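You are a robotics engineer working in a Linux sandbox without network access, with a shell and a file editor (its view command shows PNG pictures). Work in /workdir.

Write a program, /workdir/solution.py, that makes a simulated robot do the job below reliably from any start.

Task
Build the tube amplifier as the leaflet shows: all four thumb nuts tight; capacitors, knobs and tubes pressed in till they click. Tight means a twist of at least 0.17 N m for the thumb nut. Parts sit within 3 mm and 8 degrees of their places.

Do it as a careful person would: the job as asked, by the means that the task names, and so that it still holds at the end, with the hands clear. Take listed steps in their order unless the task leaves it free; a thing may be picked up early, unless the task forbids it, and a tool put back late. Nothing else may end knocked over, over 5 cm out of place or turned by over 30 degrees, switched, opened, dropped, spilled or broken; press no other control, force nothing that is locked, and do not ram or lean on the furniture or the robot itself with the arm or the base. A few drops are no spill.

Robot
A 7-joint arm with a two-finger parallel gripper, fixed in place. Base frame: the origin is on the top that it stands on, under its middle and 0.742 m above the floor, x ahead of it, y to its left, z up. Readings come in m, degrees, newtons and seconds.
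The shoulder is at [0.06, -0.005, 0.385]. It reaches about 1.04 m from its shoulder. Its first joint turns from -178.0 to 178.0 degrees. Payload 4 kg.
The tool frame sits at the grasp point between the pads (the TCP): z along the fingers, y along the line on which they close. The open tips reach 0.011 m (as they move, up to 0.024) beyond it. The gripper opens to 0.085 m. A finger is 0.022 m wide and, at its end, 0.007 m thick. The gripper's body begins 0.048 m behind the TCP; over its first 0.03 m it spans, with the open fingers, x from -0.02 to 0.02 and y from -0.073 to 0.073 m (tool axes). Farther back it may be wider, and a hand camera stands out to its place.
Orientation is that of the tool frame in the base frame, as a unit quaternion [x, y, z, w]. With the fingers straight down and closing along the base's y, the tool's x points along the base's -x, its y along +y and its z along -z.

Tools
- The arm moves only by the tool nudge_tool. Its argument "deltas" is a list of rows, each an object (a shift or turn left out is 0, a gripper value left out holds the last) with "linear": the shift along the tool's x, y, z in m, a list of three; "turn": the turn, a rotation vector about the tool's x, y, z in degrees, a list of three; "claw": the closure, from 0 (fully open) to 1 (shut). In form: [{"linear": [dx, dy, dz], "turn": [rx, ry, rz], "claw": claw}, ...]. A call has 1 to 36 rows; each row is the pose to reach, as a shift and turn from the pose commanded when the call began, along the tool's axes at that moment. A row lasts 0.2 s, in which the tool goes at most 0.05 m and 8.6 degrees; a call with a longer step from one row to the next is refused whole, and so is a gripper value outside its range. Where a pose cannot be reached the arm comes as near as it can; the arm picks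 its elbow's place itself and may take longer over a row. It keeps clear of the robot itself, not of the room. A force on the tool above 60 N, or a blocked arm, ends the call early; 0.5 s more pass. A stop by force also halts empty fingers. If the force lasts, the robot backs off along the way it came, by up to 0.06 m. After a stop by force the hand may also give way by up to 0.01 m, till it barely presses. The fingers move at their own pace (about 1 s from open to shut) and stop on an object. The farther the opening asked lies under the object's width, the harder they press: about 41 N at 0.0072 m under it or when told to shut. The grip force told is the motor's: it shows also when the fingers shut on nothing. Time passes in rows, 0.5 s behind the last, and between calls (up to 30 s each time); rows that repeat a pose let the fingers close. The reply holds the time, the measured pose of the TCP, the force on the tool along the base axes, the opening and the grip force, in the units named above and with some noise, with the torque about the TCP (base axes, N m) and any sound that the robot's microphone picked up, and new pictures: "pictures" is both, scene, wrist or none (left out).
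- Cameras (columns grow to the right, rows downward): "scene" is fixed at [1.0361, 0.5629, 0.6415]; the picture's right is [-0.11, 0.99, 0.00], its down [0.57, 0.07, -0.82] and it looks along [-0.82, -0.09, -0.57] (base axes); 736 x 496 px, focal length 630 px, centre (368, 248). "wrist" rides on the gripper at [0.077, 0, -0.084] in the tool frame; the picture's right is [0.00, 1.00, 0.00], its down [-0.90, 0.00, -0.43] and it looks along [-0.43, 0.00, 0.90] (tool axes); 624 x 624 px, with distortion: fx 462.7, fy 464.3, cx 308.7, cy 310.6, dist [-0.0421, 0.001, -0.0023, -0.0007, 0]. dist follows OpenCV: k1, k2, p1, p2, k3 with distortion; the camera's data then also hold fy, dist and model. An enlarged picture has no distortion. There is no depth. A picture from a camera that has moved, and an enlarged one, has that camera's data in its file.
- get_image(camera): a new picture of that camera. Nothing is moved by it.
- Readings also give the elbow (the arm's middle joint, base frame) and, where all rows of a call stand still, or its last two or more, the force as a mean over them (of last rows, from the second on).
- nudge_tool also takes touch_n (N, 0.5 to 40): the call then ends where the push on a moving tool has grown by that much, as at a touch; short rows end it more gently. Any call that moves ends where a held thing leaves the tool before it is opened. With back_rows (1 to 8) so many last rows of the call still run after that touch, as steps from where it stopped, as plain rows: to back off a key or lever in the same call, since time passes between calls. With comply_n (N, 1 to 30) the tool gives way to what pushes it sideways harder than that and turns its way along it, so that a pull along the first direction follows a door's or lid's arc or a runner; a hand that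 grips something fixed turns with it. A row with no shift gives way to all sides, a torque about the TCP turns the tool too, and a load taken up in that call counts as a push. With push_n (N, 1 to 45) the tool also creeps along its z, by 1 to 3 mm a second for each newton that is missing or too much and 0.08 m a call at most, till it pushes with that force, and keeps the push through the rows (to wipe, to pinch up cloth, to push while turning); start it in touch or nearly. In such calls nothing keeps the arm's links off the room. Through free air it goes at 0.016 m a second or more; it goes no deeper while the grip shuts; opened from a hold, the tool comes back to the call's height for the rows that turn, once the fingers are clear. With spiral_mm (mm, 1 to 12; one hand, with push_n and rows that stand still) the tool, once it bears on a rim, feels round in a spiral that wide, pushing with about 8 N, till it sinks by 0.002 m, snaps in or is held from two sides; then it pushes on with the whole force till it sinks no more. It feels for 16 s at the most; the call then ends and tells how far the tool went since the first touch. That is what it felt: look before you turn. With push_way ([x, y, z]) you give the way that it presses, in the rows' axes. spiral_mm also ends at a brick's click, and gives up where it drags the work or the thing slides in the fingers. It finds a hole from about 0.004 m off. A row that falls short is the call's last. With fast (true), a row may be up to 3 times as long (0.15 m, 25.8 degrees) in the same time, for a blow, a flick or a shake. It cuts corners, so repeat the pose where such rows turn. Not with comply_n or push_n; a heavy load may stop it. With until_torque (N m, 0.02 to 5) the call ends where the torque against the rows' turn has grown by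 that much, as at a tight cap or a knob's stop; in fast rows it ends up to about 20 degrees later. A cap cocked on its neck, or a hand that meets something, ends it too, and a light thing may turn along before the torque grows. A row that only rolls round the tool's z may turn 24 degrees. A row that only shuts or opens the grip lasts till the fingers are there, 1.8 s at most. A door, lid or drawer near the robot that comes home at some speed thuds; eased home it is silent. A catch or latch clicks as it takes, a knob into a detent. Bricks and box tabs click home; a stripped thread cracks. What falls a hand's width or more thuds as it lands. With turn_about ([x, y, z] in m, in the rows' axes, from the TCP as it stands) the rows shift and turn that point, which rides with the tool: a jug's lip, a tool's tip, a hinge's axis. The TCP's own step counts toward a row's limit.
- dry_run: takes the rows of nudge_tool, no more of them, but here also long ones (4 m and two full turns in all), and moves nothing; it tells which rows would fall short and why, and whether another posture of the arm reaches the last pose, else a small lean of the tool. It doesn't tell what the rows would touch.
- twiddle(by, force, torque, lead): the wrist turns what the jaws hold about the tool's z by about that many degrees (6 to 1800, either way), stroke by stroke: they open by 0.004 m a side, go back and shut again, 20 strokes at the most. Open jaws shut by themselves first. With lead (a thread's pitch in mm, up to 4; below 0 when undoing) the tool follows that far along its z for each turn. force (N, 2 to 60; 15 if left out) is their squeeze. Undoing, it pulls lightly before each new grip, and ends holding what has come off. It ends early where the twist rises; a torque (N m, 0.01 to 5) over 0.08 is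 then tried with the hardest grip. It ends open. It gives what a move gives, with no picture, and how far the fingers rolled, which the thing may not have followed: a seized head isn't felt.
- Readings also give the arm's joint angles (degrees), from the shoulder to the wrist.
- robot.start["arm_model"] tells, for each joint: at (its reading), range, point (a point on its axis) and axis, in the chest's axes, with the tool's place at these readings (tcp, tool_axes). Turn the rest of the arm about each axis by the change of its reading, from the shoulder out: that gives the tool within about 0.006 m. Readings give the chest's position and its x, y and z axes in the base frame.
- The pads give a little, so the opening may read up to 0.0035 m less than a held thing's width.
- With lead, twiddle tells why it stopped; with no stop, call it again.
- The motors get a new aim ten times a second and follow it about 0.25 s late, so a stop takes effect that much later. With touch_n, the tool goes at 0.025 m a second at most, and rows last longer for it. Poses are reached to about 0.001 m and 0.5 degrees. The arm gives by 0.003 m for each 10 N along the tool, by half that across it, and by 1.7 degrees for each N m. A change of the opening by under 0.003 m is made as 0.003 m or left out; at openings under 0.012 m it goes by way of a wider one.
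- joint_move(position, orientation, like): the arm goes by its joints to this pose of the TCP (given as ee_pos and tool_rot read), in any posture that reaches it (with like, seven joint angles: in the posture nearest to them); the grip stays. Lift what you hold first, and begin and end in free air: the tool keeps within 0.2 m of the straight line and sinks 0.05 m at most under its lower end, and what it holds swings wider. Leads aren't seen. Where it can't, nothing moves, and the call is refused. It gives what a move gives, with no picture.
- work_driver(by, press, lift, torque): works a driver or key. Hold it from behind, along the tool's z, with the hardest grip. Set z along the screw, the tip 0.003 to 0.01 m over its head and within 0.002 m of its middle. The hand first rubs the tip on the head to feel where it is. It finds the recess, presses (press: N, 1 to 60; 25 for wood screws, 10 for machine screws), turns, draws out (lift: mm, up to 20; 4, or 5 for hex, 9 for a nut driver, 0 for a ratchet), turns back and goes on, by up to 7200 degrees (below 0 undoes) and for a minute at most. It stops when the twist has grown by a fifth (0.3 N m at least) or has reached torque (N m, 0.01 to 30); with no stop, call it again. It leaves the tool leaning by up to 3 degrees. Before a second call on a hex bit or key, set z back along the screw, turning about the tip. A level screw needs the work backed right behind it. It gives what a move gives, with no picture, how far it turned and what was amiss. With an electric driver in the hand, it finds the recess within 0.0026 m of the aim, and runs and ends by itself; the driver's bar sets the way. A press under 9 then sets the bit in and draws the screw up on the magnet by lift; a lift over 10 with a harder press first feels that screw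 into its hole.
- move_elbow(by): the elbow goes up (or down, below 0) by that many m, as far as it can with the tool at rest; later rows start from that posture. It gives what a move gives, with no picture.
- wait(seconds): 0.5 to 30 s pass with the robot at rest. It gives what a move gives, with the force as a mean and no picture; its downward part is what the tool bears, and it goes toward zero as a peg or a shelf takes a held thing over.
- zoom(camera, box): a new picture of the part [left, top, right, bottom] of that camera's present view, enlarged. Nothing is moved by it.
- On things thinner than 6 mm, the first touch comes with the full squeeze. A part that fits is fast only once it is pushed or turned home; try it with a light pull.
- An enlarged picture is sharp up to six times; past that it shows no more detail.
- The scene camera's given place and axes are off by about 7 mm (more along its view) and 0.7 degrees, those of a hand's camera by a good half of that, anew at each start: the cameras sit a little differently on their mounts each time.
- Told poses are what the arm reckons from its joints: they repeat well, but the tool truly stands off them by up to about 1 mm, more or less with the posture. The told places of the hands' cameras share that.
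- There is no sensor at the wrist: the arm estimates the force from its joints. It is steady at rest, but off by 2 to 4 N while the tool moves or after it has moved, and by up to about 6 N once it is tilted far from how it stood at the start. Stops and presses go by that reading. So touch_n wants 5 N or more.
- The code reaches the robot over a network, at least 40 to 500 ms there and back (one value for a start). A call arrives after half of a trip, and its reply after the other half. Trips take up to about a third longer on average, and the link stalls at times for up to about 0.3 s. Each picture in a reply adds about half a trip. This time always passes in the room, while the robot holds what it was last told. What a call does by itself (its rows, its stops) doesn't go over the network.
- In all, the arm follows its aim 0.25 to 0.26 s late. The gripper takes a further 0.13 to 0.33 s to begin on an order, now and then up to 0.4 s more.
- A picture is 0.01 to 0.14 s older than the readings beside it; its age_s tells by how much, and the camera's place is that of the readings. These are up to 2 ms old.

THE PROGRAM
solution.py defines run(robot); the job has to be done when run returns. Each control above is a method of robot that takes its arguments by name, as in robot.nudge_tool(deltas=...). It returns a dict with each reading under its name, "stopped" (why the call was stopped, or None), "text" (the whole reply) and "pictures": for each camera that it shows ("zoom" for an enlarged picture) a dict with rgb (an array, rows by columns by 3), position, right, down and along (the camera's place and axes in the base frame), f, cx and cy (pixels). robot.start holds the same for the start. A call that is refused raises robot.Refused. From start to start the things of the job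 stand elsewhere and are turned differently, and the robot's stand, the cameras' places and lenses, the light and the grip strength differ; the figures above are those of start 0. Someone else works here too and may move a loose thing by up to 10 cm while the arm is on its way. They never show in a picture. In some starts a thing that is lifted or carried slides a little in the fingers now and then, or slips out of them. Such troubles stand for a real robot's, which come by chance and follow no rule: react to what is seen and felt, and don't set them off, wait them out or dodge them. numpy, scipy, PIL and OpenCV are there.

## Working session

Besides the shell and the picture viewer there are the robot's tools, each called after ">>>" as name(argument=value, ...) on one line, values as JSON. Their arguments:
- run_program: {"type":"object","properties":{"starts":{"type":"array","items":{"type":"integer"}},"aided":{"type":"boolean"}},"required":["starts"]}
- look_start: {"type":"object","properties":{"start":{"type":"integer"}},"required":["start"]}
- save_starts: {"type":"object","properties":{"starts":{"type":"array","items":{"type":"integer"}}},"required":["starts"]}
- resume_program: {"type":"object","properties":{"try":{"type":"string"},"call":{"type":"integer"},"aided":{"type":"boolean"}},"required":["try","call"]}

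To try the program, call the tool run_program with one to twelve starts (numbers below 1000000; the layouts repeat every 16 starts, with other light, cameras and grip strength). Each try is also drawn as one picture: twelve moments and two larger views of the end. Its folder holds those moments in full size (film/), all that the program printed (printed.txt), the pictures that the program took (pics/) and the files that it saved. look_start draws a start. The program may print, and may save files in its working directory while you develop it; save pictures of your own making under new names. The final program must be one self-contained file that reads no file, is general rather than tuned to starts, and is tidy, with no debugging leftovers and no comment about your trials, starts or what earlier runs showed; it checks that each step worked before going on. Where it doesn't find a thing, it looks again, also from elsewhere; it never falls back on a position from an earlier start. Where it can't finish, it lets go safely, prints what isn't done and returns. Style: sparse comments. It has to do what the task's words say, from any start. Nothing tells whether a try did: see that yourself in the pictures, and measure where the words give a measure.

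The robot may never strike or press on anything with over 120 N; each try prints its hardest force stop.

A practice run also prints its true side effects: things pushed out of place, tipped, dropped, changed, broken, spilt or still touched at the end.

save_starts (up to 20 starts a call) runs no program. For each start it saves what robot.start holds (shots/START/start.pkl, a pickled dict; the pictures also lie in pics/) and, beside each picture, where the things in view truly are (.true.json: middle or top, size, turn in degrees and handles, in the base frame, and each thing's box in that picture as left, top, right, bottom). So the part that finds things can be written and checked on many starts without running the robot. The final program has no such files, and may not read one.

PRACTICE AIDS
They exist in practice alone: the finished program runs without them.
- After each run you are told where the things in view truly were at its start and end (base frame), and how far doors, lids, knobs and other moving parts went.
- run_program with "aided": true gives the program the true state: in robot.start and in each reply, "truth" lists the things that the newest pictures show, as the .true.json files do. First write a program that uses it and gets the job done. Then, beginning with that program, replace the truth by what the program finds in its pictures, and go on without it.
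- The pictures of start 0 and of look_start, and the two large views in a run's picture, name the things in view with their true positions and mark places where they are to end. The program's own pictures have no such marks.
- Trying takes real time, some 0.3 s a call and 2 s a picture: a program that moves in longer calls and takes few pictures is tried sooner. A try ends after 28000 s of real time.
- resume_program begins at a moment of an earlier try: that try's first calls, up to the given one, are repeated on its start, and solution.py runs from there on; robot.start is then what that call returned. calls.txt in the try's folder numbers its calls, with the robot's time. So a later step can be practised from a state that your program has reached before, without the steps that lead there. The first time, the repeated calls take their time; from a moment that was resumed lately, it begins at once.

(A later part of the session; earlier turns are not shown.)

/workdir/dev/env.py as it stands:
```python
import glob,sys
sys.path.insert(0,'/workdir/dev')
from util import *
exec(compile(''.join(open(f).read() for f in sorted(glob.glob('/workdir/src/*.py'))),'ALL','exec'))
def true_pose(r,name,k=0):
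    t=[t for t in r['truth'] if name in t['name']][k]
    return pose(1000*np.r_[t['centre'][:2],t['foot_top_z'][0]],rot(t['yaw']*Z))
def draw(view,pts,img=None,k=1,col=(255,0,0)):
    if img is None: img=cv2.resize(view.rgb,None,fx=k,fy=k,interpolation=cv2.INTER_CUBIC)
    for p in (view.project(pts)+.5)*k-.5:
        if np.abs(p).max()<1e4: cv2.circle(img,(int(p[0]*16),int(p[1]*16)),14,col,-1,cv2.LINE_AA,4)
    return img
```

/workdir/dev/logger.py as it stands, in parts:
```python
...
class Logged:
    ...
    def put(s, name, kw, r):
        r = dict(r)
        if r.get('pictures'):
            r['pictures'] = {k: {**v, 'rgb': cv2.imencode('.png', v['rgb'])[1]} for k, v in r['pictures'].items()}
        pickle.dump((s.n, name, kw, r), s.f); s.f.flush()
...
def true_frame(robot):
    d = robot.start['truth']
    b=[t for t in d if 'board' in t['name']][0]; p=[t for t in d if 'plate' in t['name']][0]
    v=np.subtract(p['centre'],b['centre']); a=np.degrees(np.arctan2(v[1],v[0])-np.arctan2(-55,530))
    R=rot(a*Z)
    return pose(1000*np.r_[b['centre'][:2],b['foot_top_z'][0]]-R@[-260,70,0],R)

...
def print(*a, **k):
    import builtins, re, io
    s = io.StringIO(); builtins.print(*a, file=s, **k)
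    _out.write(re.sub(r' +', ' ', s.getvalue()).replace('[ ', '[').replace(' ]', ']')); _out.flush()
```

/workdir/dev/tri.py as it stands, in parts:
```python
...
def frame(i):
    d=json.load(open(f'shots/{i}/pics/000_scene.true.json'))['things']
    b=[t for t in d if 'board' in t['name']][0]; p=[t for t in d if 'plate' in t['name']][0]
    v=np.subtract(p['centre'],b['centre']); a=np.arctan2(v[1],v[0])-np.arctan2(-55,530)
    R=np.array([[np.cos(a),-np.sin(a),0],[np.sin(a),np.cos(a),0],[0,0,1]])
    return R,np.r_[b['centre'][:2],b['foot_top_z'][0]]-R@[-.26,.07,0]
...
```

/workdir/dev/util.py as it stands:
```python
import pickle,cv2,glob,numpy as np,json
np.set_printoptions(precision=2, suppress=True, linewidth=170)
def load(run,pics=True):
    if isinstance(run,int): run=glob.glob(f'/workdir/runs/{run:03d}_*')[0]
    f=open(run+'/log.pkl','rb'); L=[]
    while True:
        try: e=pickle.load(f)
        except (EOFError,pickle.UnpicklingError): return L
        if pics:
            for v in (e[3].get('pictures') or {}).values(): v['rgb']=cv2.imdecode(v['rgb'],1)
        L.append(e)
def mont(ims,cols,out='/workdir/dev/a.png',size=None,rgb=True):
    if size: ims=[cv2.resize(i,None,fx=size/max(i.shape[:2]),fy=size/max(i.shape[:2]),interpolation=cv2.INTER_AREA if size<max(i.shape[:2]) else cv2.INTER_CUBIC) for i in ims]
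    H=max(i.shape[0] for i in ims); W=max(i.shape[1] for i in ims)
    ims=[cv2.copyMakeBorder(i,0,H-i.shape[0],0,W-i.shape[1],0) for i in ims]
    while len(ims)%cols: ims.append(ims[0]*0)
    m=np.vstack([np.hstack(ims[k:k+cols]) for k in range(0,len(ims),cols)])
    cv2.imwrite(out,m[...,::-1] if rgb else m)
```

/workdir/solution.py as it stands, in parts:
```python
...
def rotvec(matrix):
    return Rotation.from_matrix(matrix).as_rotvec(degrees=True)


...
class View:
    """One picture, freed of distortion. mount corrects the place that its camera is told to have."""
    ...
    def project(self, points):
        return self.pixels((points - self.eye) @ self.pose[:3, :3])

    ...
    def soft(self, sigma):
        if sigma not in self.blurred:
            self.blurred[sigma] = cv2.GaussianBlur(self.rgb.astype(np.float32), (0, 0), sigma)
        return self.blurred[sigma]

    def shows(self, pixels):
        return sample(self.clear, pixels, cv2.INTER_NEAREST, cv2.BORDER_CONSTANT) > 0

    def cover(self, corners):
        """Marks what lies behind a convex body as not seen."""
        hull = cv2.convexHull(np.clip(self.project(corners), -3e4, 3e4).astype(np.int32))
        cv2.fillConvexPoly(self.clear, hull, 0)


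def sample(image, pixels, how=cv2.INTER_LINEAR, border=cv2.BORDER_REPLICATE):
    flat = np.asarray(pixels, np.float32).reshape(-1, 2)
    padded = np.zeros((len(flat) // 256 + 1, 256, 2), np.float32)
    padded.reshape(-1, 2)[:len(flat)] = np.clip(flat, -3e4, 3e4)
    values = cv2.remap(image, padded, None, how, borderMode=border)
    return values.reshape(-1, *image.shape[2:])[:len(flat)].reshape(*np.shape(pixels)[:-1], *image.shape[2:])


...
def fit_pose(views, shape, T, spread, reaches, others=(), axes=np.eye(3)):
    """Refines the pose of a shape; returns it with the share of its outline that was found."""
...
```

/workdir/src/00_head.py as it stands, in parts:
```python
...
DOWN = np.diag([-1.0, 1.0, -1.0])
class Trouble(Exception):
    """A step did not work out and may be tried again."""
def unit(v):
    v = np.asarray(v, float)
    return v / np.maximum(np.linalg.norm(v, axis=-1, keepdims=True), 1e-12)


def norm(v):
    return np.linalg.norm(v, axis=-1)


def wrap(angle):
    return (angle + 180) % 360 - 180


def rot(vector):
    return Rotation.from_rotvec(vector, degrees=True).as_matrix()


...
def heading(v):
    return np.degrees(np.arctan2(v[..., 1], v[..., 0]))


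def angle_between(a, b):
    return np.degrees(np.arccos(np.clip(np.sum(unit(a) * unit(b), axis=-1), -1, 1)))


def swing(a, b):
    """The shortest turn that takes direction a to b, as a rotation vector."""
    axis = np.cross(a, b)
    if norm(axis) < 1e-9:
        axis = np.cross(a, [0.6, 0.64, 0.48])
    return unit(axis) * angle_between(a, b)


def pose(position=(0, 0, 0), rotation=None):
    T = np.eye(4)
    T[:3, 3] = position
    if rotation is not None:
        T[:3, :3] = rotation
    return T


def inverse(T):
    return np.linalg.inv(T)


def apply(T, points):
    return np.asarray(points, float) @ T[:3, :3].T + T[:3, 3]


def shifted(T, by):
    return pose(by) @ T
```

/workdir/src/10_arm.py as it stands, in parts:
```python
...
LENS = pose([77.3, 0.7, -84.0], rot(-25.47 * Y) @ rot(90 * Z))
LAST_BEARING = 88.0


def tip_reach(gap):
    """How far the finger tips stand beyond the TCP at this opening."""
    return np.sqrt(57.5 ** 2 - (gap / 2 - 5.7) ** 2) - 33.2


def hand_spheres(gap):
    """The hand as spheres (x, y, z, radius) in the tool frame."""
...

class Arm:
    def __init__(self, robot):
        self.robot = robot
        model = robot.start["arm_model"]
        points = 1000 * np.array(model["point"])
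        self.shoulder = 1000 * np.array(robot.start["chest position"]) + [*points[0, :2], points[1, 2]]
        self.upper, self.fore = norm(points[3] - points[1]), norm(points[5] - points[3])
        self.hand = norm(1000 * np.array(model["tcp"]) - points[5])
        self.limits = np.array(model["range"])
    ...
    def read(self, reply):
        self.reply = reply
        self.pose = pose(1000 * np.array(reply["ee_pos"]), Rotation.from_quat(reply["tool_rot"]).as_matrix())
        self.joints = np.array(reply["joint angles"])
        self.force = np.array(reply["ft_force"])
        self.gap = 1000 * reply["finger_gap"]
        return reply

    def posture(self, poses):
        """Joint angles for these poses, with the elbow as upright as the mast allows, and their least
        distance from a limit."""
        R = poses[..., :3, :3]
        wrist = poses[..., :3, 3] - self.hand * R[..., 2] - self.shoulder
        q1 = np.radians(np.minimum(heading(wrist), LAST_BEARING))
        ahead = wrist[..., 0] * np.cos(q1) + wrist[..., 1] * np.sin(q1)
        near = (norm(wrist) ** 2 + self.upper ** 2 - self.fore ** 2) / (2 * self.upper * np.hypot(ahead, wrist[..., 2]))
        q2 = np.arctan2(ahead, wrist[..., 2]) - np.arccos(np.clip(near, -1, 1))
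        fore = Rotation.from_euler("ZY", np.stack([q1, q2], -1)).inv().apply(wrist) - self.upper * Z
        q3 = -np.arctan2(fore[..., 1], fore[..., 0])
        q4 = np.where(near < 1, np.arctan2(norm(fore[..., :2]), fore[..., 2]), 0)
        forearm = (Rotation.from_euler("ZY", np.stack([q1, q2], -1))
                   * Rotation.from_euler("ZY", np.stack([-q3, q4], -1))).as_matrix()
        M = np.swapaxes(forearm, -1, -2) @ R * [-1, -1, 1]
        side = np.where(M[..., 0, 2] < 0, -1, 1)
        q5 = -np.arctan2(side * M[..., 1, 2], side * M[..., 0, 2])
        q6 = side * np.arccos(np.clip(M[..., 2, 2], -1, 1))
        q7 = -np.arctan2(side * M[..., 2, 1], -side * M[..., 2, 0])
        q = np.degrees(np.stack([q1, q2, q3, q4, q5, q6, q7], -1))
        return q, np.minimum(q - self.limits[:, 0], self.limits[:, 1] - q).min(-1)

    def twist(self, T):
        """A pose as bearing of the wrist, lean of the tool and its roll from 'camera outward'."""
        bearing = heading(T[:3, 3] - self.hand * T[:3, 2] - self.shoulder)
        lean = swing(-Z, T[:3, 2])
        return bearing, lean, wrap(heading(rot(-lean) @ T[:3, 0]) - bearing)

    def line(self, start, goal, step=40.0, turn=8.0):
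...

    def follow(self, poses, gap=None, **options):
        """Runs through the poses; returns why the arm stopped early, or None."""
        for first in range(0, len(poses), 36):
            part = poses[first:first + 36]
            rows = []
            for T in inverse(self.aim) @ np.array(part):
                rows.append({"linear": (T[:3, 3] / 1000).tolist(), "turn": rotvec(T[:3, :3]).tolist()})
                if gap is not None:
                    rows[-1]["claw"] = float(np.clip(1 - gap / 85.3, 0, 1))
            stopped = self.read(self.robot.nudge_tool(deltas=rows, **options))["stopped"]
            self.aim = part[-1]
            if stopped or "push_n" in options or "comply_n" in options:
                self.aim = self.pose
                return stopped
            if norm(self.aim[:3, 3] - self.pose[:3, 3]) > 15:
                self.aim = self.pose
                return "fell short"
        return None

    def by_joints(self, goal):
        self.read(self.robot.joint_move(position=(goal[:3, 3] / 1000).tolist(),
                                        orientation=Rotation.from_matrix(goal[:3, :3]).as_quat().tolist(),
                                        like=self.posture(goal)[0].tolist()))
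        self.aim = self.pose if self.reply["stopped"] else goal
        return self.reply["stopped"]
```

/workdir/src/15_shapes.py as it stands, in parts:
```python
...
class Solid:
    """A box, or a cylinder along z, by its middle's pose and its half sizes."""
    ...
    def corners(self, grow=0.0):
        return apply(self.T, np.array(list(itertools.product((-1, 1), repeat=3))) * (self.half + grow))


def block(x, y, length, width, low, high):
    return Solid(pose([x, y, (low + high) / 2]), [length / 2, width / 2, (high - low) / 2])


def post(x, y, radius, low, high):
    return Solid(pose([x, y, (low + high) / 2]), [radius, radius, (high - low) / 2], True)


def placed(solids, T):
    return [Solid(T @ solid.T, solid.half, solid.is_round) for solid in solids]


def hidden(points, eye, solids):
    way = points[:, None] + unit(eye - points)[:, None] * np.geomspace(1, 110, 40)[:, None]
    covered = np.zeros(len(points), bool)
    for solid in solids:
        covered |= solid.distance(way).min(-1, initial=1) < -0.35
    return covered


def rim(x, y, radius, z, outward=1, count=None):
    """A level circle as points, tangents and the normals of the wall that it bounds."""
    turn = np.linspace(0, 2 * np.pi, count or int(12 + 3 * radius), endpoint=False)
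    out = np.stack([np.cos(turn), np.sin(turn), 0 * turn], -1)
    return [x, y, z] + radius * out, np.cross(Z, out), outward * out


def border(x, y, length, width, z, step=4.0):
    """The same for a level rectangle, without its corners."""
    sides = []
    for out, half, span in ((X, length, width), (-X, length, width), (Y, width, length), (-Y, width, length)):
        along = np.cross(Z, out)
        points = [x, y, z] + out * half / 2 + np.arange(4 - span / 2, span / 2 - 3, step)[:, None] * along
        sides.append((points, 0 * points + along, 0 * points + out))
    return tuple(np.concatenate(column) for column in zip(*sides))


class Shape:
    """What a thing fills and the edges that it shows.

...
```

```bash
cd /workdir; python3 - <<'E'
import re
s=open('src/15_shapes.py').read()
s=s.replace('''def hidden(points, eye, solids):
    way = points[:, None] + unit(eye - points)[:, None] * np.geomspace(1, 110, 40)[:, None]
    covered = np.zeros(len(points), bool)
    for solid in solids:
        covered |= solid.distance(way).min(-1, initial=1) < -0.35
    return covered
''','''def hidden(points, eye, solids):
    """Which of the points the solids hide from the eye."""
    steps = np.concatenate([np.geomspace(1, 60, 32), np.arange(70, 330, 12)])
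    ray = eye - points
    way = (eye - ray)[:, None] + unit(ray)[:, None] * np.minimum(steps, norm(ray)[:, None])[..., None]
    covered = np.zeros(len(way), bool)
    for solid in solids:
        near = solid.distance(way[:, 20::4]).min(-1) < 26
        covered[near] |= solid.distance(way[near]).min(-1) < -0.35
    return covered


def clearance(poses, spheres, solids, enough=20.0):
    """How far a body of spheres stays from the solids at each pose, up to enough."""
    centres = poses[:, None, :3, 3] + spheres[:, :3] @ np.swapaxes(poses[:, :3, :3], 1, 2)
    cells = np.unique(np.floor(spheres[:, :3] / 60 + [0.5, 0, 0.5]), axis=0, return_inverse=True)[1].ravel()
    groups = [np.flatnonzero(cells == cell) for cell in range(cells.max() + 1)]
    middles = np.stack([centres[:, group].mean(1) for group in groups], 1)
    sizes = [(norm(spheres[group, :3] - spheres[group, :3].mean(0)) + spheres[group, 3]).max() for group in groups]
    least = np.full(len(poses), float(enough))
    for solid in solids:
        near = solid.distance(middles) - sizes < least[:, None]
        for k in np.flatnonzero(near.any(0)):
            gaps = solid.distance(centres[np.ix_(near[:, k], groups[k])]) - spheres[groups[k], 3]
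            least[near[:, k]] = np.minimum(least[near[:, k]], gaps.min(-1))
    return least
''')
open('src/15_shapes.py','w').write(s)

s=open('src/10_arm.py').read()
s=s.replace('''class Arm:''','''def hand_blinds(gap):
    """The parts of the hand that stand in its camera's view, in the tool frame."""
    half, tip = gap / 2, tip_reach(gap)
    found = [block(0, 0, 44, 90, -95, -54)]
    for side in (-1, 1):
        found += [block(0, side * (half + 3.75), 22, 7.5, tip - 38, tip),
                  block(0, side * (half + 7), 16, 14, tip - 38, tip - 5),
                  block(0, side * (half + 17), 39, 34, -90, tip - 37)]
    return found


class Arm:''')
s=s.replace('''        bearing = heading(T[:3, 3] - self.hand * T[:3, 2] - self.shoulder)
        lean = swing(-Z, T[:3, 2])
        return bearing, lean, wrap(heading(rot(-lean) @ T[:3, 0]) - bearing)
''','''        bearing = heading(T[..., :3, 3] - self.hand * T[..., :3, 2] - self.shoulder)
        lean = swing(-Z, T[..., :3, 2])
        return bearing, lean, wrap(heading((rot(-lean) @ T[..., :3, :3])[..., 0]) - bearing)

    def slack(self, poses):
        """How far the elbow and the wrist stay from their limits at these poses."""
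        q = self.posture(poses)
        return np.min([q[..., 3] - 12, self.limits[3, 1] - q[..., 3], self.limits[5, 1] - 4 - np.abs(q[..., 5]),
                       (LAST_ROLL - np.abs(self.twist(poses)[2])) / 3], axis=0)
''')
s=s.replace('''        """Joint angles for these poses, with the elbow as upright as the mast allows, and their least
        distance from a limit."""''','''        """Joint angles for these poses, with the elbow as upright as the mast allows."""''')
s=s.replace('''        q = np.degrees(np.stack([q1, q2, q3, q4, q5, q6, q7], -1))
        return q, np.minimum(q - self.limits[:, 0], self.limits[:, 1] - q).min(-1)
''','''        return np.degrees(np.stack([q1, q2, q3, q4, q5, q6, q7], -1))
''')
s=s.replace("like=self.posture(goal)[0].tolist()","like=self.posture(goal).tolist()")
s=s.replace("LAST_BEARING = 88.0","LAST_BEARING = 88.0\nLAST_ROLL = 150.0")
open('src/10_arm.py','w').write(s)

s=open('src/00_head.py').read()
s=s.replace('''    axis = np.cross(a, b)
    if norm(axis) < 1e-9:
        axis = np.cross(a, [0.6, 0.64, 0.48])
    return unit(axis) * angle_between(a, b)
''','''    axis = np.cross(a, b) + 1e-10 * np.cross(a, [0.6, 0.64, 0.48])
    return unit(axis) * angle_between(a, b)[..., None]
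''')
s=s.replace('''def pose(position=(0, 0, 0), rotation=None):
    T = np.eye(4)
    T[:3, 3] = position
    if rotation is not None:
        T[:3, :3] = rotation
    return T
''','''def pose(position=(0, 0, 0), rotation=np.eye(3)):
    T = np.zeros(np.broadcast_shapes(np.shape(position)[:-1], np.shape(rotation)[:-2]) + (4, 4))
    T[..., :3, 3], T[..., :3, :3], T[..., 3, 3] = position, rotation, 1
    return T


def turned(vector):
    return pose(rotation=rot(vector))
''')
s=s.replace('''    return Rotation.from_rotvec(vector, degrees=True).as_matrix()
''','''    matrices = Rotation.from_rotvec(np.array(vector, float).reshape(-1, 3), degrees=True).as_matrix()
    return matrices.reshape(*np.shape(vector), 3)
''')
open('src/00_head.py','w').write(s)
E
git init -q 2>/dev/null; git --version; mv src/15_shapes.py src/05_shapes.py
cat > src/17_things.py <<'E'
# ---------------------------------------------------------------- the things

STUDS = [(-88, 46), (88, 46), (88, -46), (-88, -46)]
SOCKETS = [(55, 16), (-55, 16)]
RINGS = [(21, 43), (-21, 43)]
SHAFTS = [(45, -36), (0, -36), (-45, -36)]
PEGS = [(x, -65) for x in (-335, -285, -235, -185)]
TABLE_TOP = -9.0

STAND = [block(17, 47, 216, 356, 75, 110), post(-45, 165, 38, 100, 900), post(0, 0, 118, -10, 80),
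         post(60, 0, 50, 100, 440)]
TABLE = block(0, -37, 1200, 795, -60, TABLE_TOP)
MAT = Shape([block(0, 0, 840, 320, -40, 0)], brinks=[border(0, 0, 840, 320, 0, 8)])
LEAFLET = Solid(pose([0, 172, TABLE_TOP], rot(-31 * X)) @ pose([0, 20, 152]), [212, 20, 155])
FITTINGS = [LEAFLET, block(-530, 240, 160, 160, -10, 2000), block(220, 125, 122, 42, -5, 17),
            *[post(x, y, 2.5, 0, 12) for x, y in PEGS]]

PLINTH = Shape([block(0, 0, 240, 150, 0, 24), *[post(x, y, 3, 24, 74) for x, y in STUDS]],
               brinks=[border(0, 0, 239.4, 149.4, 23)], rods=[post(x, y, 3, 63, 73) for x, y in STUDS])
BOARD = Shape([block(0, 0, 200, 115, 0, 2), block(0, 2.5, 26, 30, 2, 25),
               *[post(x, y, 14.5, 2, 36) for x, y in SOCKETS], *[post(x, y, 11.8, 2, 7.2) for x, y in RINGS],
               *[block(x, y, 16, 16, 2, 19) for x, y in SHAFTS], *[post(x, y, 4, 19, 46) for x, y in SHAFTS]],
              tops=[*[rim(x, y, r, 36) for x, y in SOCKETS for r in (14.5, 10)],
                    *[rim(x, y, r, 7.2) for x, y in RINGS for r in (11.85, 9.4)]],
              brinks=[border(0, 0, 200, 115, 2), *[rim(x, y, 3.75, 2, -1) for x, y in STUDS]])
PLATE = Shape([block(0, 0, 200, 115, 0, 2), block(0, 16, 44, 44, 2, 37)],
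              brinks=[border(0, 0, 200, 115, 2), *[rim(x, y, r, 2, -1) for r, spots in
                                                   ((3.7, STUDS), (6, SHAFTS), (16, SOCKETS)) for x, y in spots]])


E
cat > src/25_finding.py <<'E'
# ---------------------------------------------------------------- finding

def tones(rgb):
    """Redness, blueness and lightness, as logarithms."""
    red, green, blue = np.moveaxis(np.log(np.asarray(rgb, np.float32) + 8), -1, 0)
    return red - green, blue - green, (red + green + blue) / 3


def is_blue(rgb):
    red, blue, _ = tones(rgb)
    return (blue - red > 0.33) & (blue > 0.05)


def is_green(rgb):
    red, blue, _ = tones(rgb)
    return (red < -0.35) & (blue < -0.05)


class Chart:
    """What the views show on a level square round a frame's origin."""

    def __init__(self, views, frame, half, step):
        self.frame, self.step = frame, step
        line = np.arange(-(half // step), half // step + 1) * step
        self.local = np.stack([*np.meshgrid(line, line), np.zeros((len(line),) * 2)], -1)
        points = apply(frame, self.local)
        self.rgb, best = np.zeros(points.shape, np.float32), np.full(points.shape[:2], np.inf)
        for view in views:
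            pixels = view.project(points)
            distance = np.where(view.shows(pixels), norm(points - view.eye), np.inf)
            self.rgb[distance < best] = sample(view.soft(1.5), pixels)[distance < best]
            best = np.minimum(best, distance)
        self.seen = np.isfinite(best)

    def rectangle(self, mask, length, width):
        """The pose of the rectangle that the mask fills best, and the share of it that is filled."""
        middle = len(mask) // 2
        layers = np.dstack([mask & self.seen, ~mask & self.seen]).astype(np.float32)
        inner = np.round(np.array([length, width]) / self.step / 2).astype(int) * 2 + 1
        outer = inner + 2 * (inner[1] // 8)
        found = []
        for angle in range(-90, 90, 2):
            level = cv2.warpAffine(layers, cv2.getRotationMatrix2D((middle, middle), angle, 1), mask.shape)
            inside, whole = (cv2.boxFilter(level, -1, tuple(map(int, size)), normalize=False,
                                           borderType=cv2.BORDER_CONSTANT) for size in (inner, outer))
            score = inside @ [1, -0.4] + (whole - inside) @ [-1, 0.3]
            row, column = np.unravel_index(score.argmax(), score.shape)
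            found.append((score.max(), angle, column - middle, row - middle, inside[row, column, 0] / inner.prod()))
        _, angle, x, y, share = max(found)
        return self.frame @ pose([x * self.step, y * self.step, 0], rot(angle * Z)), share


def either_way(views, shape, T, spread, others=()):
    """Fits a shape that may stand either way round."""
    fits = [fit_pose(views, shape, T @ turned(angle * Z), spread, [7, 5, 3, 2, 1.5], others) for angle in (0, 180)]
    return max(fits, key=lambda fit: fit[1])


E
cat > src/30_bench.py <<'E'
# ---------------------------------------------------------------- moving and looking

class Thing:
    def __init__(self, shape, T):
        self.shape, self.T = shape, T

    @property
    def solids(self):
        return placed(self.shape.solids, self.T)


class Bench:
    """What is known of the workbench, and the arm's ways over it."""

    def __init__(self, robot):
        self.robot, self.arm = robot, Arm(robot)
        self.mount, self.mat = None, None
        self.things = []
        self.held, self.grip = None, None
        self.unknown = [block(0, 0, 3000, 3000, -100, 90)]

    def obstacles(self, *without):
        solids = STAND + self.unknown
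        if self.mat is not None:
            solids += placed([TABLE, *MAT.solids, *FITTINGS], self.mat)
        return solids + [solid for thing in self.things if thing not in (self.held, *without) for solid in thing.solids]

    def body(self, gap=None):
        """The hand and what it holds, as spheres."""
        spheres = hand_spheres(min(self.arm.gap, 85) if gap is None else gap)
        if self.held:
            load = self.held.shape.spheres
            spheres = np.concatenate([spheres, np.c_[apply(self.grip, load[:, :3]), load[:, 3]]])
        return spheres

    def route(self, goal, gap):
        """The corners of a free way to goal."""
        arm, solids = self.arm, self.obstacles()
        bodies = [self.body(), self.body(gap)]
        ends = [clearance(T[None], body, solids)[0] for T, body in zip((arm.aim, goal), bodies)]
        for outward, height in itertools.product((0, 70), (0, 110, 160, 220, 320, 420)):
            stops = [arm.aim, goal]
            for T in stops[:]:
                out = (T[:3, 3] - arm.shoulder) * [1, 1, 0]
                stops.insert(-1, shifted(T, max(height - T[2, 3], 0) * Z + outward * np.sign(520 - norm(out)) * unit(out)))
            legs = [arm.line(a, b, 10, 3) for a, b in zip(stops, stops[1:])]
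            checks = [(legs[0], bodies[0], ends[0] - 1), (legs[1], np.concatenate(bodies), 15),
                      (legs[2], bodies[1], ends[1] - 1)]
            if arm.slack(np.concatenate(legs)).min() >= min(0, *arm.slack(np.array([arm.aim, goal]))) - 1 and all(
                    clearance(leg, body, solids).min() >= min(need, 15) for leg, body, need in checks):
                return stops
        raise Trouble("no free way")

    def travel(self, goal, gap=None):
        arm = self.arm
        stops = self.route(goal, gap)
        poses, gaps = [], []
        for k, (a, b) in enumerate(zip(stops, stops[1:])):
            if k == 1 or not np.allclose(a, b):
                leg = list(arm.line(a, b))
                if k == 1 and gap is not None and abs(gap - arm.gap) > 2:
                    leg += [b] * int(3 + abs(gap - arm.gap) / 17 - len(leg))
                if not np.allclose(b, goal):
                    leg.append(b)
                poses += leg
                gaps += [gap if k else None] * len(leg)
        stopped = arm.follow(poses, gaps)
        print('travel', len(poses), stopped, arm.joints.round(), arm.posture(goal).round(), round(arm.reply['time']))  #D
        if stopped:
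            print(arm.reply['text'])  #D
            raise Trouble(f"the arm stopped on its way ({stopped})")
        if abs(arm.joints[2] - arm.posture(goal)[2]) > 35:
            arm.read(self.robot.move_elbow(by=0.3))
            print('elbow', arm.joints.round(), round(arm.reply['time']), arm.pose[:3, 3] - goal[:3, 3])  #D

    def viewpoints(self, point, distance, wanted, wide, without):
        """Tool poses from which the camera sees the point from about the wanted side, the best first."""
        arm, wanted = self.arm, unit(wanted)
        leans = [0 * X] + [lean * rot(side * Z) @ X for lean in (10, 20, 32, 45) for side in range(0, 360, 45)]
        sides = rot(swing(Z, wanted)) @ rot(leans)
        slants = [(0, 0), (6, 0)] if wide else list(itertools.product((-3, 9, 20), (-16, 0, 16)))
        rays = rot([[up, across, 0] for up, across in slants])
        rolls = rot(np.arange(0, 360, 20)[:, None] * Z) @ DOWN
        cameras = sides[:, None, None] @ rolls[:, None] @ np.swapaxes(rays, 1, 2)
        eyes = point + distance * sides[:, None, None, :, 2]
        cameras = pose(eyes, cameras).reshape(-1, 4, 4)
        poses = cameras @ inverse(LENS)
        _, lean, roll = arm.twist(poses)
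        cost = (angle_between(cameras[:, :3, 3] - point, wanted) / 6 + np.abs(roll - arm.twist(arm.aim)[2]) / 70
                + angle_between(poses[:, :3, 2], arm.aim[:3, 2]) / 50 + norm(lean) / 50 + np.abs(roll) / 200)
        order = [k for k in np.argsort(cost)]
        poses = poses[order][arm.slack(poses[order]) > 4]
        solids = self.obstacles()
        screens = [solid for solid in self.obstacles(*without) if solid.distance(point) > 1]
        for first in range(0, len(poses), 40):
            some = poses[first:first + 40]
            free = clearance(some, self.body(None if self.held else 85), solids) > 18
            yield from some[free & ~hidden(point, (some @ LENS)[:, :3, 3], screens)]

    def picture(self, point=None, half=None):
        """A picture from the hand's camera: all that it sees, or half mm round a point."""
        size = np.array(self.robot.start["pictures"]["wrist"]["rgb"].shape[1::-1])
        mount = np.eye(4) if self.mount is None else self.mount
        low, span = np.zeros(2), size
        if half:
            whole = View(self.robot.start["pictures"]["wrist"], mount)
            local = apply(inverse(self.arm.pose @ LENS @ mount), point)
            span = np.clip(2 * half * whole.focal[0] / local[2], size / 6, size)
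            low = np.clip(whole.pixels(local) - span / 2, 0, size - span)
        box = np.round(np.r_[low, low + span]).astype(int).tolist()
        view = View(self.robot.zoom(camera="wrist", box=box)["pictures"]["zoom"], mount)
        view.tool = view.told @ inverse(LENS)
        view.blinds = placed(hand_blinds(min(self.arm.gap, 85)), view.tool)
        for solid in view.blinds:
            view.cover(solid.corners(10 if self.mount is None else 1))
        return view

    def look(self, point, distance, wanted=Z, half=None, without=()):
        for goal in itertools.islice(self.viewpoints(point, distance, wanted, half is None, without), 0, 30, 10):
            try:
                self.travel(goal, None if self.held else 85)
                return self.picture(point, half)
            except Trouble as trouble:  #D
                print('look', trouble)  #D
            except Trouble:
                continue
        raise Trouble("no place to look from")


E
cat > src/35_survey.py <<'E'
# ---------------------------------------------------------------- surveying

def find_mat(bench):
    views = []
    for bearing in (45, 20, 65, 0):
        spot = bench.arm.shoulder * [1, 1, 0] + rot(bearing * Z) @ X * 500
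        for _ in range(3):
            views.append(bench.look(spot, 640))
            chart = Chart(views, pose([300, 300, 4]), 900, 6)
            T, share = chart.rectangle(is_blue(chart.rgb), 840, 320)
            print('mat', T[:3, 3], heading(T[:3, 0]), share)  #D
            if share < 0.15:
                break
            if T[:3, 1] @ (T[:3, 3] - bench.arm.shoulder) < 0:
                T = T @ turned(180 * Z)
            ends = apply(T, [[400, 0, 0], [-400, 0, 0]])
            unseen = [end for end in ends if not any(view.shows(view.project(end)) for view in views)]
            if len(unseen) < 2 and share > 0.4:
                return T
            spot = (T[:3, 3] + unseen[0]) / 2 if unseen else T[:3, 3]
    raise Trouble("the mat is not to be seen")


def calibrate(bench, T):
    """Finds how the hand's camera truly sits, from views of the board; returns the board's pose."""
    views, spots = [], []
    for lean, side, distance in ((0, 0, 260), (28, -100, 300), (28, -10, 260), (20, 60, 300), (28, -55, 240)):
        view = bench.look(T[:3, 3], distance, bench.mat[:3, :3] @ rot(side * Z) @ rot(lean * Y) @ Z)
        chart = Chart([view], T, 220, 3)
        seen, share = either_way([view], BOARD, chart.rectangle(is_green(chart.rgb), 200, 115)[0], [9, 9, 15, 0, 0, 3])
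        print('board', seen[:3, 3], share)  #D
        views.append(view)
        spots.append(seen)
    return views, spots


E
cat > dev/e7.py <<'E'
def run(robot):
    robot=Logged(robot); b=Bench(robot); M=true_frame(robot)
    b.mat=find_mat(b); print((inverse(M)@b.mat)[:3,3],heading((inverse(M)@b.mat)[:3,0]))
    v=b.look(apply(b.mat,[-230,40,0]),420); print(v.rgb.shape,v.focal,v.centre)
    c=Chart([v],b.mat,500,4); T,s=c.rectangle(is_green(c.rgb),200,115); print(T[:3,3],s)
    calibrate(b,T)
E
cat src/*.py dev/logger.py dev/e7.py > solution.py; cat > dev/fake.py <<'E'
# kinematic stand-in for the robot, to shake out bugs offline
import pickle,numpy as np
from scipy.spatial.transform import Rotation as Ro
class Fake:
    class Refused(Exception): pass
    def __init__(s,n):
        import json
        s.start=pickle.load(open(f'/workdir/shots/{n}/start.pkl','rb')); s.r=dict(s.start)
        s.start['truth']=json.load(open(f'/workdir/shots/{n}/pics/000_scene.true.json'))['things']
    def nudge_tool(s,deltas,**k):
        r=s.r=dict(s.r); R=Ro.from_quat(r['tool_rot']); d=deltas[-1]
        r['ee_pos']=np.array(r['ee_pos'])+R.apply(d['linear']); r['tool_rot']=(R*Ro.from_rotvec(d['turn'],degrees=True)).as_quat(); r['time']+=.5+.2*len(deltas); r['stopped']=None
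        if 'claw' in d: r['finger_gap']=.0853*(1-d['claw'])
        return r
    def move_elbow(s,by): return s.r
E
cat > dev/t.py <<'E'
from env import *
from fake import Fake
import time
b=Bench(Fake(0)); t=time.time()
g=next(b.viewpoints(np.array([400,400,0.]),640,Z,True,())); print(time.time()-t)
b.travel(g,85); print(time.time()-t)
E
python3 dev/t.py
```

```text
0.007746696472167969bash: git: command not found
Traceback (most recent call last):
  File "/workdir/dev/t.py", line 6, in <module>
    b.travel(g,85); print(time.time()-t)
    ~~~~~~~~^^^^^^
  File "ALL", line 613, in travel
  File "ALL", line 304, in follow
TypeError: unsupported operand type(s) for /: 'list' and 'float'
```

```bash
cd /workdir; python3 - <<'E'
s=open('src/10_arm.py').read()
a=s.index('    def follow'); b=s.index('            stopped = self.read')
s=s[:a]+'''    def follow(self, poses, gap=None, **options):
        """Runs through the poses, with one opening or one for each; returns why the arm stopped early, or None."""
        gaps = gap if isinstance(gap, list) else [gap] * len(poses)
        for first in range(0, len(poses), 36):
            part = poses[first:first + 36]
            rows = []
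            for T, opening in zip(inverse(self.aim) @ np.array(part), gaps[first:]):
                rows.append({"linear": (T[:3, 3] / 1000).tolist(), "turn": rotvec(T[:3, :3]).tolist()})
                if opening is not None:
                    rows[-1]["claw"] = float(np.clip(1 - opening / 85.3, 0, 1))
'''+s[b:]
open('src/10_arm.py','w').write(s)
E
python3 dev/t.py; cat src/*.py dev/logger.py dev/e7.py > solution.py
```

```text
0.008072137832641602
travel 7 None [  4.  30. -35.  84.  18.  71. 139.] [ 33.  31.   0.  44. -20. 106.  91.] 2
0.01463460922241211
```

>>> run_program(starts=[0,7,11], aided=true)

```text
start 0: the program crashed; ended at 3 s after 2 calls; force stops 0; side effects: none; picture: runs/010_start0/film.png
truly, at the start (base frame, m): amplifier plinth middle [0.159, 0.549, 0.044], turned 42.0 degrees; circuit board middle [-0.081, 0.426, 0.03], turned 42.0 degrees; cover plate middle [0.349, 0.741, 0.026], turned 42.0 degrees; brass spacer middle [-0.046, 0.276, 0.021], turned 42.0 degrees; brass spacer middle [-0.009, 0.31, 0.021], turned 42.0 degrees; brass spacer middle [0.197, 0.308, 0.012], turned -108.0 degrees; brass spacer middle [0.153, 0.226, 0.012], turned -61.0 degrees; capacitor middle [-0.002, 0.593, 0.016], turned -54.0 degrees; capacitor middle [0.048, 0.623, 0.016], turned -66.0 degrees; thumb nut middle [0.405, 0.51, 0.004], turned -61.0 degrees; thumb nut middle [0.495, 0.616, 0.004], turned -53.0 degrees; thumb nut middle [0.521, 0.667, 0.01], turned 87.0 degrees; thumb nut middle [0.514, 0.544, 0.004], turned 43.0 degrees; amplifier tube middle [0.151, 0.698, 0.021], turned -103.0 degrees; amplifier tube middle [0.215, 0.857, 0.016], turned 74.0 degrees; control knob middle [0.32, 0.528, 0.016], turned 32.0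 degrees
truly, at the end (base frame, m): amplifier plinth middle [0.159, 0.549, 0.044], turned 42.0 degrees; circuit board middle [-0.081, 0.426, 0.03], turned 42.0 degrees; cover plate middle [0.349, 0.741, 0.026], turned 42.0 degrees; brass spacer middle [-0.046, 0.276, 0.021], turned 42.0 degrees; brass spacer middle [-0.009, 0.31, 0.021], turned 42.0 degrees; brass spacer middle [0.197, 0.308, 0.012], turned -108.0 degrees; brass spacer middle [0.153, 0.226, 0.012], turned -61.0 degrees; capacitor middle [-0.002, 0.593, 0.016], turned -54.0 degrees; capacitor middle [0.048, 0.623, 0.016], turned -66.0 degrees; thumb nut middle [0.405, 0.51, 0.004], turned -61.0 degrees; thumb nut middle [0.495, 0.616, 0.004], turned -53.0 degrees; thumb nut middle [0.521, 0.667, 0.01], turned 87.0 degrees; thumb nut middle [0.514, 0.544, 0.004], turned 43.0 degrees; amplifier tube middle [0.151, 0.698, 0.021], turned -103.0 degrees; amplifier tube middle [0.215, 0.857, 0.016], turned 74.0 degrees; control knob middle [0.32, 0.528, 0.016], turned 32.0 degrees
Traceback (most recent call last):
  File "solution.py", line 748, in run
    b.mat=find_mat(b); print((inverse(M)@b.mat)[:3,3],heading((inverse(M)@b.mat)[:3,0]))
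          ~~~~~~~~^^^
  File "solution.py", line 693, in find_mat
    unseen = [end for end in ends if not any(view.shows(view.project(end)) for view in views)]
                                         ~~~^^^^^^^^^^^^^^^^^^^^^^^^^^^^^^^^^^^^^^^^^^^^^^^^^
  File "solution.py", line 693, in <genexpr>
    unseen = [end for end in ends if not any(view.shows(view.project(end)) for view in views)]
                                             ~~~~~~~~~~^^^^^^^^^^^^^^^^^^^
  File "solution.py", line 399, in shows
    return sample(self.clear, pixels, cv2.INTER_NEAREST, cv2.BORDER_CONSTANT) > 0
           ~~~~~~^^^^^^^^^^^^^^^^^^^^^^^^^^^^^^^^^^^^^^^^^^^^^^^^^^^^^^^^^^^^
  File "solution.py", line 412, in sample
    return values.reshape(-1, *image.shape[2:])[:len(flat)].reshape(*np.shape(pixels)[:-1], *image.shape[2:])
           ~~~~~~~~~~~~~~~~~~~~~~~~~~~~~~~~~~~~~~~~~~~~~~~~~~~~~~~~^^^^^^^^^^^^^^^^^^^^^^^^^^^^^^^^^^^^^^^^^^
TypeError: reshape() takes exactly 1 argument (0 given)

start 7: the program crashed; ended at 3 s after 2 calls; force stops 0; side effects: none; picture: runs/010_start7/film.png
truly, at the start (base frame, m): amplifier plinth middle [0.447, 0.222, 0.041], turned -12.0 degrees; circuit board middle [0.206, 0.344, 0.027], turned -12.0 degrees; cover plate middle [0.714, 0.182, 0.023], turned -12.0 degrees; brass spacer middle [0.134, 0.119, 0.009], turned -154.0 degrees; brass spacer middle [0.154, 0.217, 0.018], turned -12.0 degrees; brass spacer middle [0.242, 0.038, 0.009], turned 125.0 degrees; brass spacer middle [0.463, 0.074, 0.018], turned -1.0 degrees; capacitor middle [0.415, 0.359, 0.013], turned 158.0 degrees; capacitor middle [0.366, 0.354, 0.013], turned 133.0 degrees; thumb nut middle [0.616, 0.055, 0.01], turned -178.0 degrees; thumb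 nut middle [0.612, -0.006, 0.001], turned -16.0 degrees; thumb nut middle [0.761, 0.046, 0.01], turned 80.0 degrees; thumb nut middle [0.715, -0.004, 0.001], turned 61.0 degrees; amplifier tube middle [0.607, 0.292, 0.017], turned 153.0 degrees; amplifier tube middle [0.828, 0.402, 0.008], turned 32.0 degrees; control knob middle [0.398, 0.007, 0.004], turned 8.0 degrees
truly, at the end (base frame, m): amplifier plinth middle [0.447, 0.222, 0.041], turned -12.0 degrees; circuit board middle [0.206, 0.344, 0.027], turned -12.0 degrees; cover plate middle [0.714, 0.182, 0.023], turned -12.0 degrees; brass spacer middle [0.134, 0.119, 0.009], turned -154.0 degrees; brass spacer middle [0.154, 0.217, 0.018], turned -12.0 degrees; brass spacer middle [0.242, 0.038, 0.009], turned 125.0 degrees; brass spacer middle [0.463, 0.074, 0.018], turned -1.0 degrees; capacitor middle [0.415, 0.359, 0.013], turned 158.0 degrees; capacitor middle [0.366, 0.354, 0.013], turned 133.0 degrees; thumb nut middle [0.616, 0.055, 0.01], turned -178.0 degrees; thumb nut middle [0.612, -0.006, 0.001], turned -16.0 degrees; thumb nut middle [0.761, 0.046, 0.01], turned 80.0 degrees; thumb nut middle [0.715, -0.004, 0.001], turned 61.0 degrees; amplifier tube middle [0.607, 0.292, 0.017], turned 153.0 degrees; amplifier tube middle [0.828, 0.402, 0.008], turned 32.0 degrees; control knob middle [0.398, 0.007, 0.004], turned 8.0 degrees
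Traceback (most recent call last):
  File "solution.py", line 748, in run
    b.mat=find_mat(b); print((inverse(M)@b.mat)[:3,3],heading((inverse(M)@b.mat)[:3,0]))
          ~~~~~~~~^^^
  File "solution.py", line 693, in find_mat
    unseen = [end for end in ends if not any(view.shows(view.project(end)) for view in views)]
                                         ~~~^^^^^^^^^^^^^^^^^^^^^^^^^^^^^^^^^^^^^^^^^^^^^^^^^
  File "solution.py", line 693, in <genexpr>
    unseen = [end for end in ends if not any(view.shows(view.project(end)) for view in views)]
                                             ~~~~~~~~~~^^^^^^^^^^^^^^^^^^^
  File "solution.py", line 399, in shows
    return sample(self.clear, pixels, cv2.INTER_NEAREST, cv2.BORDER_CONSTANT) > 0
           ~~~~~~^^^^^^^^^^^^^^^^^^^^^^^^^^^^^^^^^^^^^^^^^^^^^^^^^^^^^^^^^^^^
  File "solution.py", line 412, in sample
    return values.reshape(-1, *image.shape[2:])[:len(flat)].reshape(*np.shape(pixels)[:-1], *image.shape[2:])
           ~~~~~~~~~~~~~~~~~~~~~~~~~~~~~~~~~~~~~~~~~~~~~~~~~~~~~~~~^^^^^^^^^^^^^^^^^^^^^^^^^^^^^^^^^^^^^^^^^^
TypeError: reshape() takes exactly 1 argument (0 given)

start 11: the program crashed; ended at 2 s after 2 calls; force stops 0; side effects: none; picture: runs/010_start11/film.png
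truly, at the start (base frame, m): amplifier plinth middle [0.262, 0.495, 0.04], turned 32.0 degrees; circuit board middle [0.004, 0.419, 0.026], turned 32.0 degrees; cover plate middle [0.484, 0.649, 0.021], turned 32.0 degrees; brass spacer middle [0.011, 0.264, 0.017], turned 32.0 degrees; brass spacer middle [0.053, 0.29, 0.017], turned 32.0 degrees; brass spacer middle [0.173, 0.349, 0.017], turned -163.0 degrees; brass spacer middle [0.335, 0.226, 0.008], turned -87.0 degrees; capacitor middle [0.152, 0.391, 0.012], turned -82.0 degrees; capacitor middle [0.153, 0.546, 0.012], turned 61.0 degrees; thumb nut middle [0.515, 0.373, 0.0], turned 152.0 degrees; thumb nut middle [0.721, 0.584, 0.0], turned -166.0 degrees; thumb nut middle [0.645, 0.573, 0.009], turned -58.0 degrees; thumb nut middle [0.595, 0.48, 0.0], turned 136.0 degrees; amplifier tube middle [0.297, 0.673, 0.016], turned 66.0 degrees; amplifier tube middle [0.35, 0.812, 0.007], turned -23.0 degrees; control knob middle [0.214, 0.314, 0.011], turned 84.0 degrees
truly, at the end (base frame, m): amplifier plinth middle [0.262, 0.495, 0.04], turned 32.0 degrees; circuit board middle [0.004, 0.419, 0.026], turned 32.0 degrees; cover plate middle [0.484, 0.649, 0.021], turned 32.0 degrees; brass spacer middle [0.011, 0.264, 0.017], turned 32.0 degrees; brass spacer middle [0.053, 0.29, 0.017], turned 32.0 degrees; brass spacer middle [0.173, 0.349, 0.017], turned -163.0 degrees; brass spacer middle [0.335, 0.226, 0.008], turned -87.0 degrees; capacitor middle [0.152, 0.391, 0.012], turned -82.0 degrees; capacitor middle [0.153, 0.546, 0.012], turned 61.0 degrees; thumb nut middle [0.515, 0.373, 0.0], turned 152.0 degrees; thumb nut middle [0.721, 0.584, 0.0], turned -166.0 degrees; thumb nut middle [0.645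, 0.573, 0.009], turned -58.0 degrees; thumb nut middle [0.595, 0.48, 0.0], turned 136.0 degrees; amplifier tube middle [0.297, 0.673, 0.016], turned 66.0 degrees; amplifier tube middle [0.35, 0.812, 0.007], turned -23.0 degrees; control knob middle [0.214, 0.314, 0.011], turned 84.0 degrees
Traceback (most recent call last):
  File "solution.py", line 748, in run
    b.mat=find_mat(b); print((inverse(M)@b.mat)[:3,3],heading((inverse(M)@b.mat)[:3,0]))
          ~~~~~~~~^^^
  File "solution.py", line 693, in find_mat
    unseen = [end for end in ends if not any(view.shows(view.project(end)) for view in views)]
                                         ~~~^^^^^^^^^^^^^^^^^^^^^^^^^^^^^^^^^^^^^^^^^^^^^^^^^
  File "solution.py", line 693, in <genexpr>
    unseen = [end for end in ends if not any(view.shows(view.project(end)) for view in views)]
                                             ~~~~~~~~~~^^^^^^^^^^^^^^^^^^^
  File "solution.py", line 399, in shows
    return sample(self.clear, pixels, cv2.INTER_NEAREST, cv2.BORDER_CONSTANT) > 0
           ~~~~~~^^^^^^^^^^^^^^^^^^^^^^^^^^^^^^^^^^^^^^^^^^^^^^^^^^^^^^^^^^^^
  File "solution.py", line 412, in sample
    return values.reshape(-1, *image.shape[2:])[:len(flat)].reshape(*np.shape(pixels)[:-1], *image.shape[2:])
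           ~~~~~~~~~~~~~~~~~~~~~~~~~~~~~~~~~~~~~~~~~~~~~~~~~~~~~~~~^^^^^^^^^^^^^^^^^^^^^^^^^^^^^^^^^^^^^^^^^^
TypeError: reshape() takes exactly 1 argument (0 given)
```

```bash
cd /workdir; python3 - <<'E'
s=open('src/20_vision.py').read()
s=s.replace(".reshape(*np.shape(pixels)[:-1], *image.shape[2:])",".reshape(np.shape(pixels)[:-1] + image.shape[2:])")
open('src/20_vision.py','w').write(s)
E
cat > dev/tail.py <<'E'

_run = run
def run(robot):
    import traceback
    global R
    R = Logged(robot)
    try: _run(R)
    except Exception: print(traceback.format_exc())
E
cat > dev/b.sh <<'E'
#!/bin/bash
# dev build: b.sh [experiment.py]
cd /workdir; cat src/*.py dev/logger.py $1 dev/tail.py > solution.py; python3 -m py_compile solution.py && python3 -m pyflakes solution.py 2>/dev/null | grep -v "redefinition\|imported but" ; n=$(ls -d runs/* | tail -1 | cut -c6-8); mkdir -p bak; cp solution.py bak/sol_after_$n.py
E
chmod +x dev/b.sh; dev/b.sh dev/e7.py; cat runs/010_start*/out.txt; python3 -m pyflakes --version
```

```text
travel 7 None [15. 32. -30. 47. -5. 105. 88.] [28. 29. 0. 48. -20. 107. 97.] 2
mat [354. 600. 4.] 42.0 0.3299763761283043
travel 8 None [29. 29. 2. 48. -21. 107. 98.] [28. 29. 0. 48. -20. 107. 97.] 2
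mat [360. 492. 4.] 31.999999999999993 0.5463262109123146
travel 10 None [31. 29. 6. 48. -23. 108. 99.] [28. 29. 0. 48. -20. 107. 97.] 3
mat [468. 264. 4.] -12.0 0.40856503868471955
python3.13: No module named pyflakes
```

>>> run_program(starts=[11], aided=true)

```text
start 11: the program ran to its end; ended at 21 s after 15 calls; force stops 0; side effects: none; picture: runs/011_start11/film.png
truly, at the start (base frame, m): amplifier plinth middle [0.262, 0.495, 0.04], turned 32.0 degrees; circuit board middle [0.004, 0.419, 0.026], turned 32.0 degrees; cover plate middle [0.484, 0.649, 0.021], turned 32.0 degrees; brass spacer middle [0.011, 0.264, 0.017], turned 32.0 degrees; brass spacer middle [0.053, 0.29, 0.017], turned 32.0 degrees; brass spacer middle [0.173, 0.349, 0.017], turned -163.0 degrees; brass spacer middle [0.335, 0.226, 0.008], turned -87.0 degrees; capacitor middle [0.152, 0.391, 0.012], turned -82.0 degrees; capacitor middle [0.153, 0.546, 0.012], turned 61.0 degrees; thumb nut middle [0.515, 0.373, 0.0], turned 152.0 degrees; thumb nut middle [0.721, 0.584, 0.0], turned -166.0 degrees; thumb nut middle [0.645, 0.573, 0.009], turned -58.0 degrees; thumb nut middle [0.595, 0.48, 0.0], turned 136.0 degrees; amplifier tube middle [0.297, 0.673, 0.016], turned 66.0 degrees; amplifier tube middle [0.35, 0.812, 0.007], turned -23.0 degrees; control knob middle [0.214, 0.314, 0.011], turned 84.0 degrees
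truly, at the end (base frame, m): amplifier plinth middle [0.262, 0.495, 0.04], turned 32.0 degrees; circuit board middle [0.004, 0.419, 0.026], turned 32.0 degrees; cover plate middle [0.484, 0.649, 0.021], turned 32.0 degrees; brass spacer middle [0.011, 0.264, 0.017], turned 32.0 degrees; brass spacer middle [0.053, 0.29, 0.017], turned 32.0 degrees; brass spacer middle [0.173, 0.349, 0.017], turned -163.0 degrees; brass spacer middle [0.335, 0.226, 0.008], turned -87.0 degrees; capacitor middle [0.152, 0.391, 0.012], turned -82.0 degrees; capacitor middle [0.153, 0.546, 0.012], turned 61.0 degrees; thumb nut middle [0.515, 0.373, 0.0], turned 152.0 degrees; thumb nut middle [0.721, 0.584, 0.0], turned -166.0 degrees; thumb nut middle [0.645, 0.573, 0.009], turned -58.0 degrees; thumb nut middle [0.595, 0.48, 0.0], turned 136.0 degrees; amplifier tube middle [0.297, 0.673, 0.016], turned 66.0 degrees; amplifier tube middle [0.35, 0.812, 0.007], turned -23.0 degrees; control knob middle [0.214, 0.314, 0.011], turned 84.0 degrees
```

```bash
cd /workdir; cat runs/011_start*/out.txt
```

```text
travel 8 None [30. 29. 3. 48. -21. 107. 98.] [28. 29. 0. 48. -20. 107. 97.] 3
mat [360. 492. 4.] 31.999999999999993 0.537090108196325
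[81.62 -53.93 1.] 0.4732304665757221
travel 9 None [50. 18. -9. 105. -20. 58. 102.] [57. 18. -0. 106. -23. 59. 105.] 6
(624, 624, 3) [442.1 442.1] [307.3 307.7]
[12.74 421.22 4.] 0.7004732927653821
travel 6 None [64. 38. -16. 113. -18. 32. 108.] [76. 36. 0. 114. -34. 36. 123.] 8
board [3.49 421.13 -6.36] 0.9928057553956835
travel 4 None [8. 60. -54. 138. -17. 4. 148.] [45. 43. 0. 139. -85. 46. -144.] 11
elbow [9. 60. -52. 138. -36. 4. 166.] 12 [-0.34 0.12 -0.62]
board [0.88 424.55 -3.98] 0.9838383838383838
travel 12 None [58. 40. -12. 122. -59. 25. 73.] [66. 39. 0. 123. -67. 32. 80.] 15
board [0.99 418.3 -6.13] 0.9890350877192983
travel 4 None [98. 33. 12. 106. -23. 40. 39.] [88. 33. -2. 106. -11. 37. 27.] 17
board [4.31 417.27 -6.82] 1.0
travel 13 None [90. 32. 1. 132. -74. 7. -8.] [88. 32. -2. 132. -68. 6. -14.] 21
board [-0.9 418.83 -5.55] 0.987603305785124
```

```bash
cd /workdir; cat > dev/v1.py <<'E'
from env import *
ims=[]
for r in ('010_start0','010_start7','011_start11'):
    L=load('runs/'+r)
    p=[e[3]['pictures']['zoom'] for e in L if e[1]=='zoom'][0]
    ims+=[p['rgb'],p['rgb']*is_blue(p['rgb'])[...,None]]
print({k:v for k,v in p.items() if k!='rgb'})
mont(ims[::2]+ims[1::2],3,size=400)
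E
python3 dev/v1.py
```

```text
{'position': array([0.41, 0.35, 0.64]), 'right': array([0.76, 0.65, 0.  ]), 'down': array([ 0.64, -0.76,  0.11]), 'along': array([ 0.07, -0.08, -0.99]), 'f': 442.1, 'cx': 307.8, 'cy': 308.2, 'age_s': 0.038}
```

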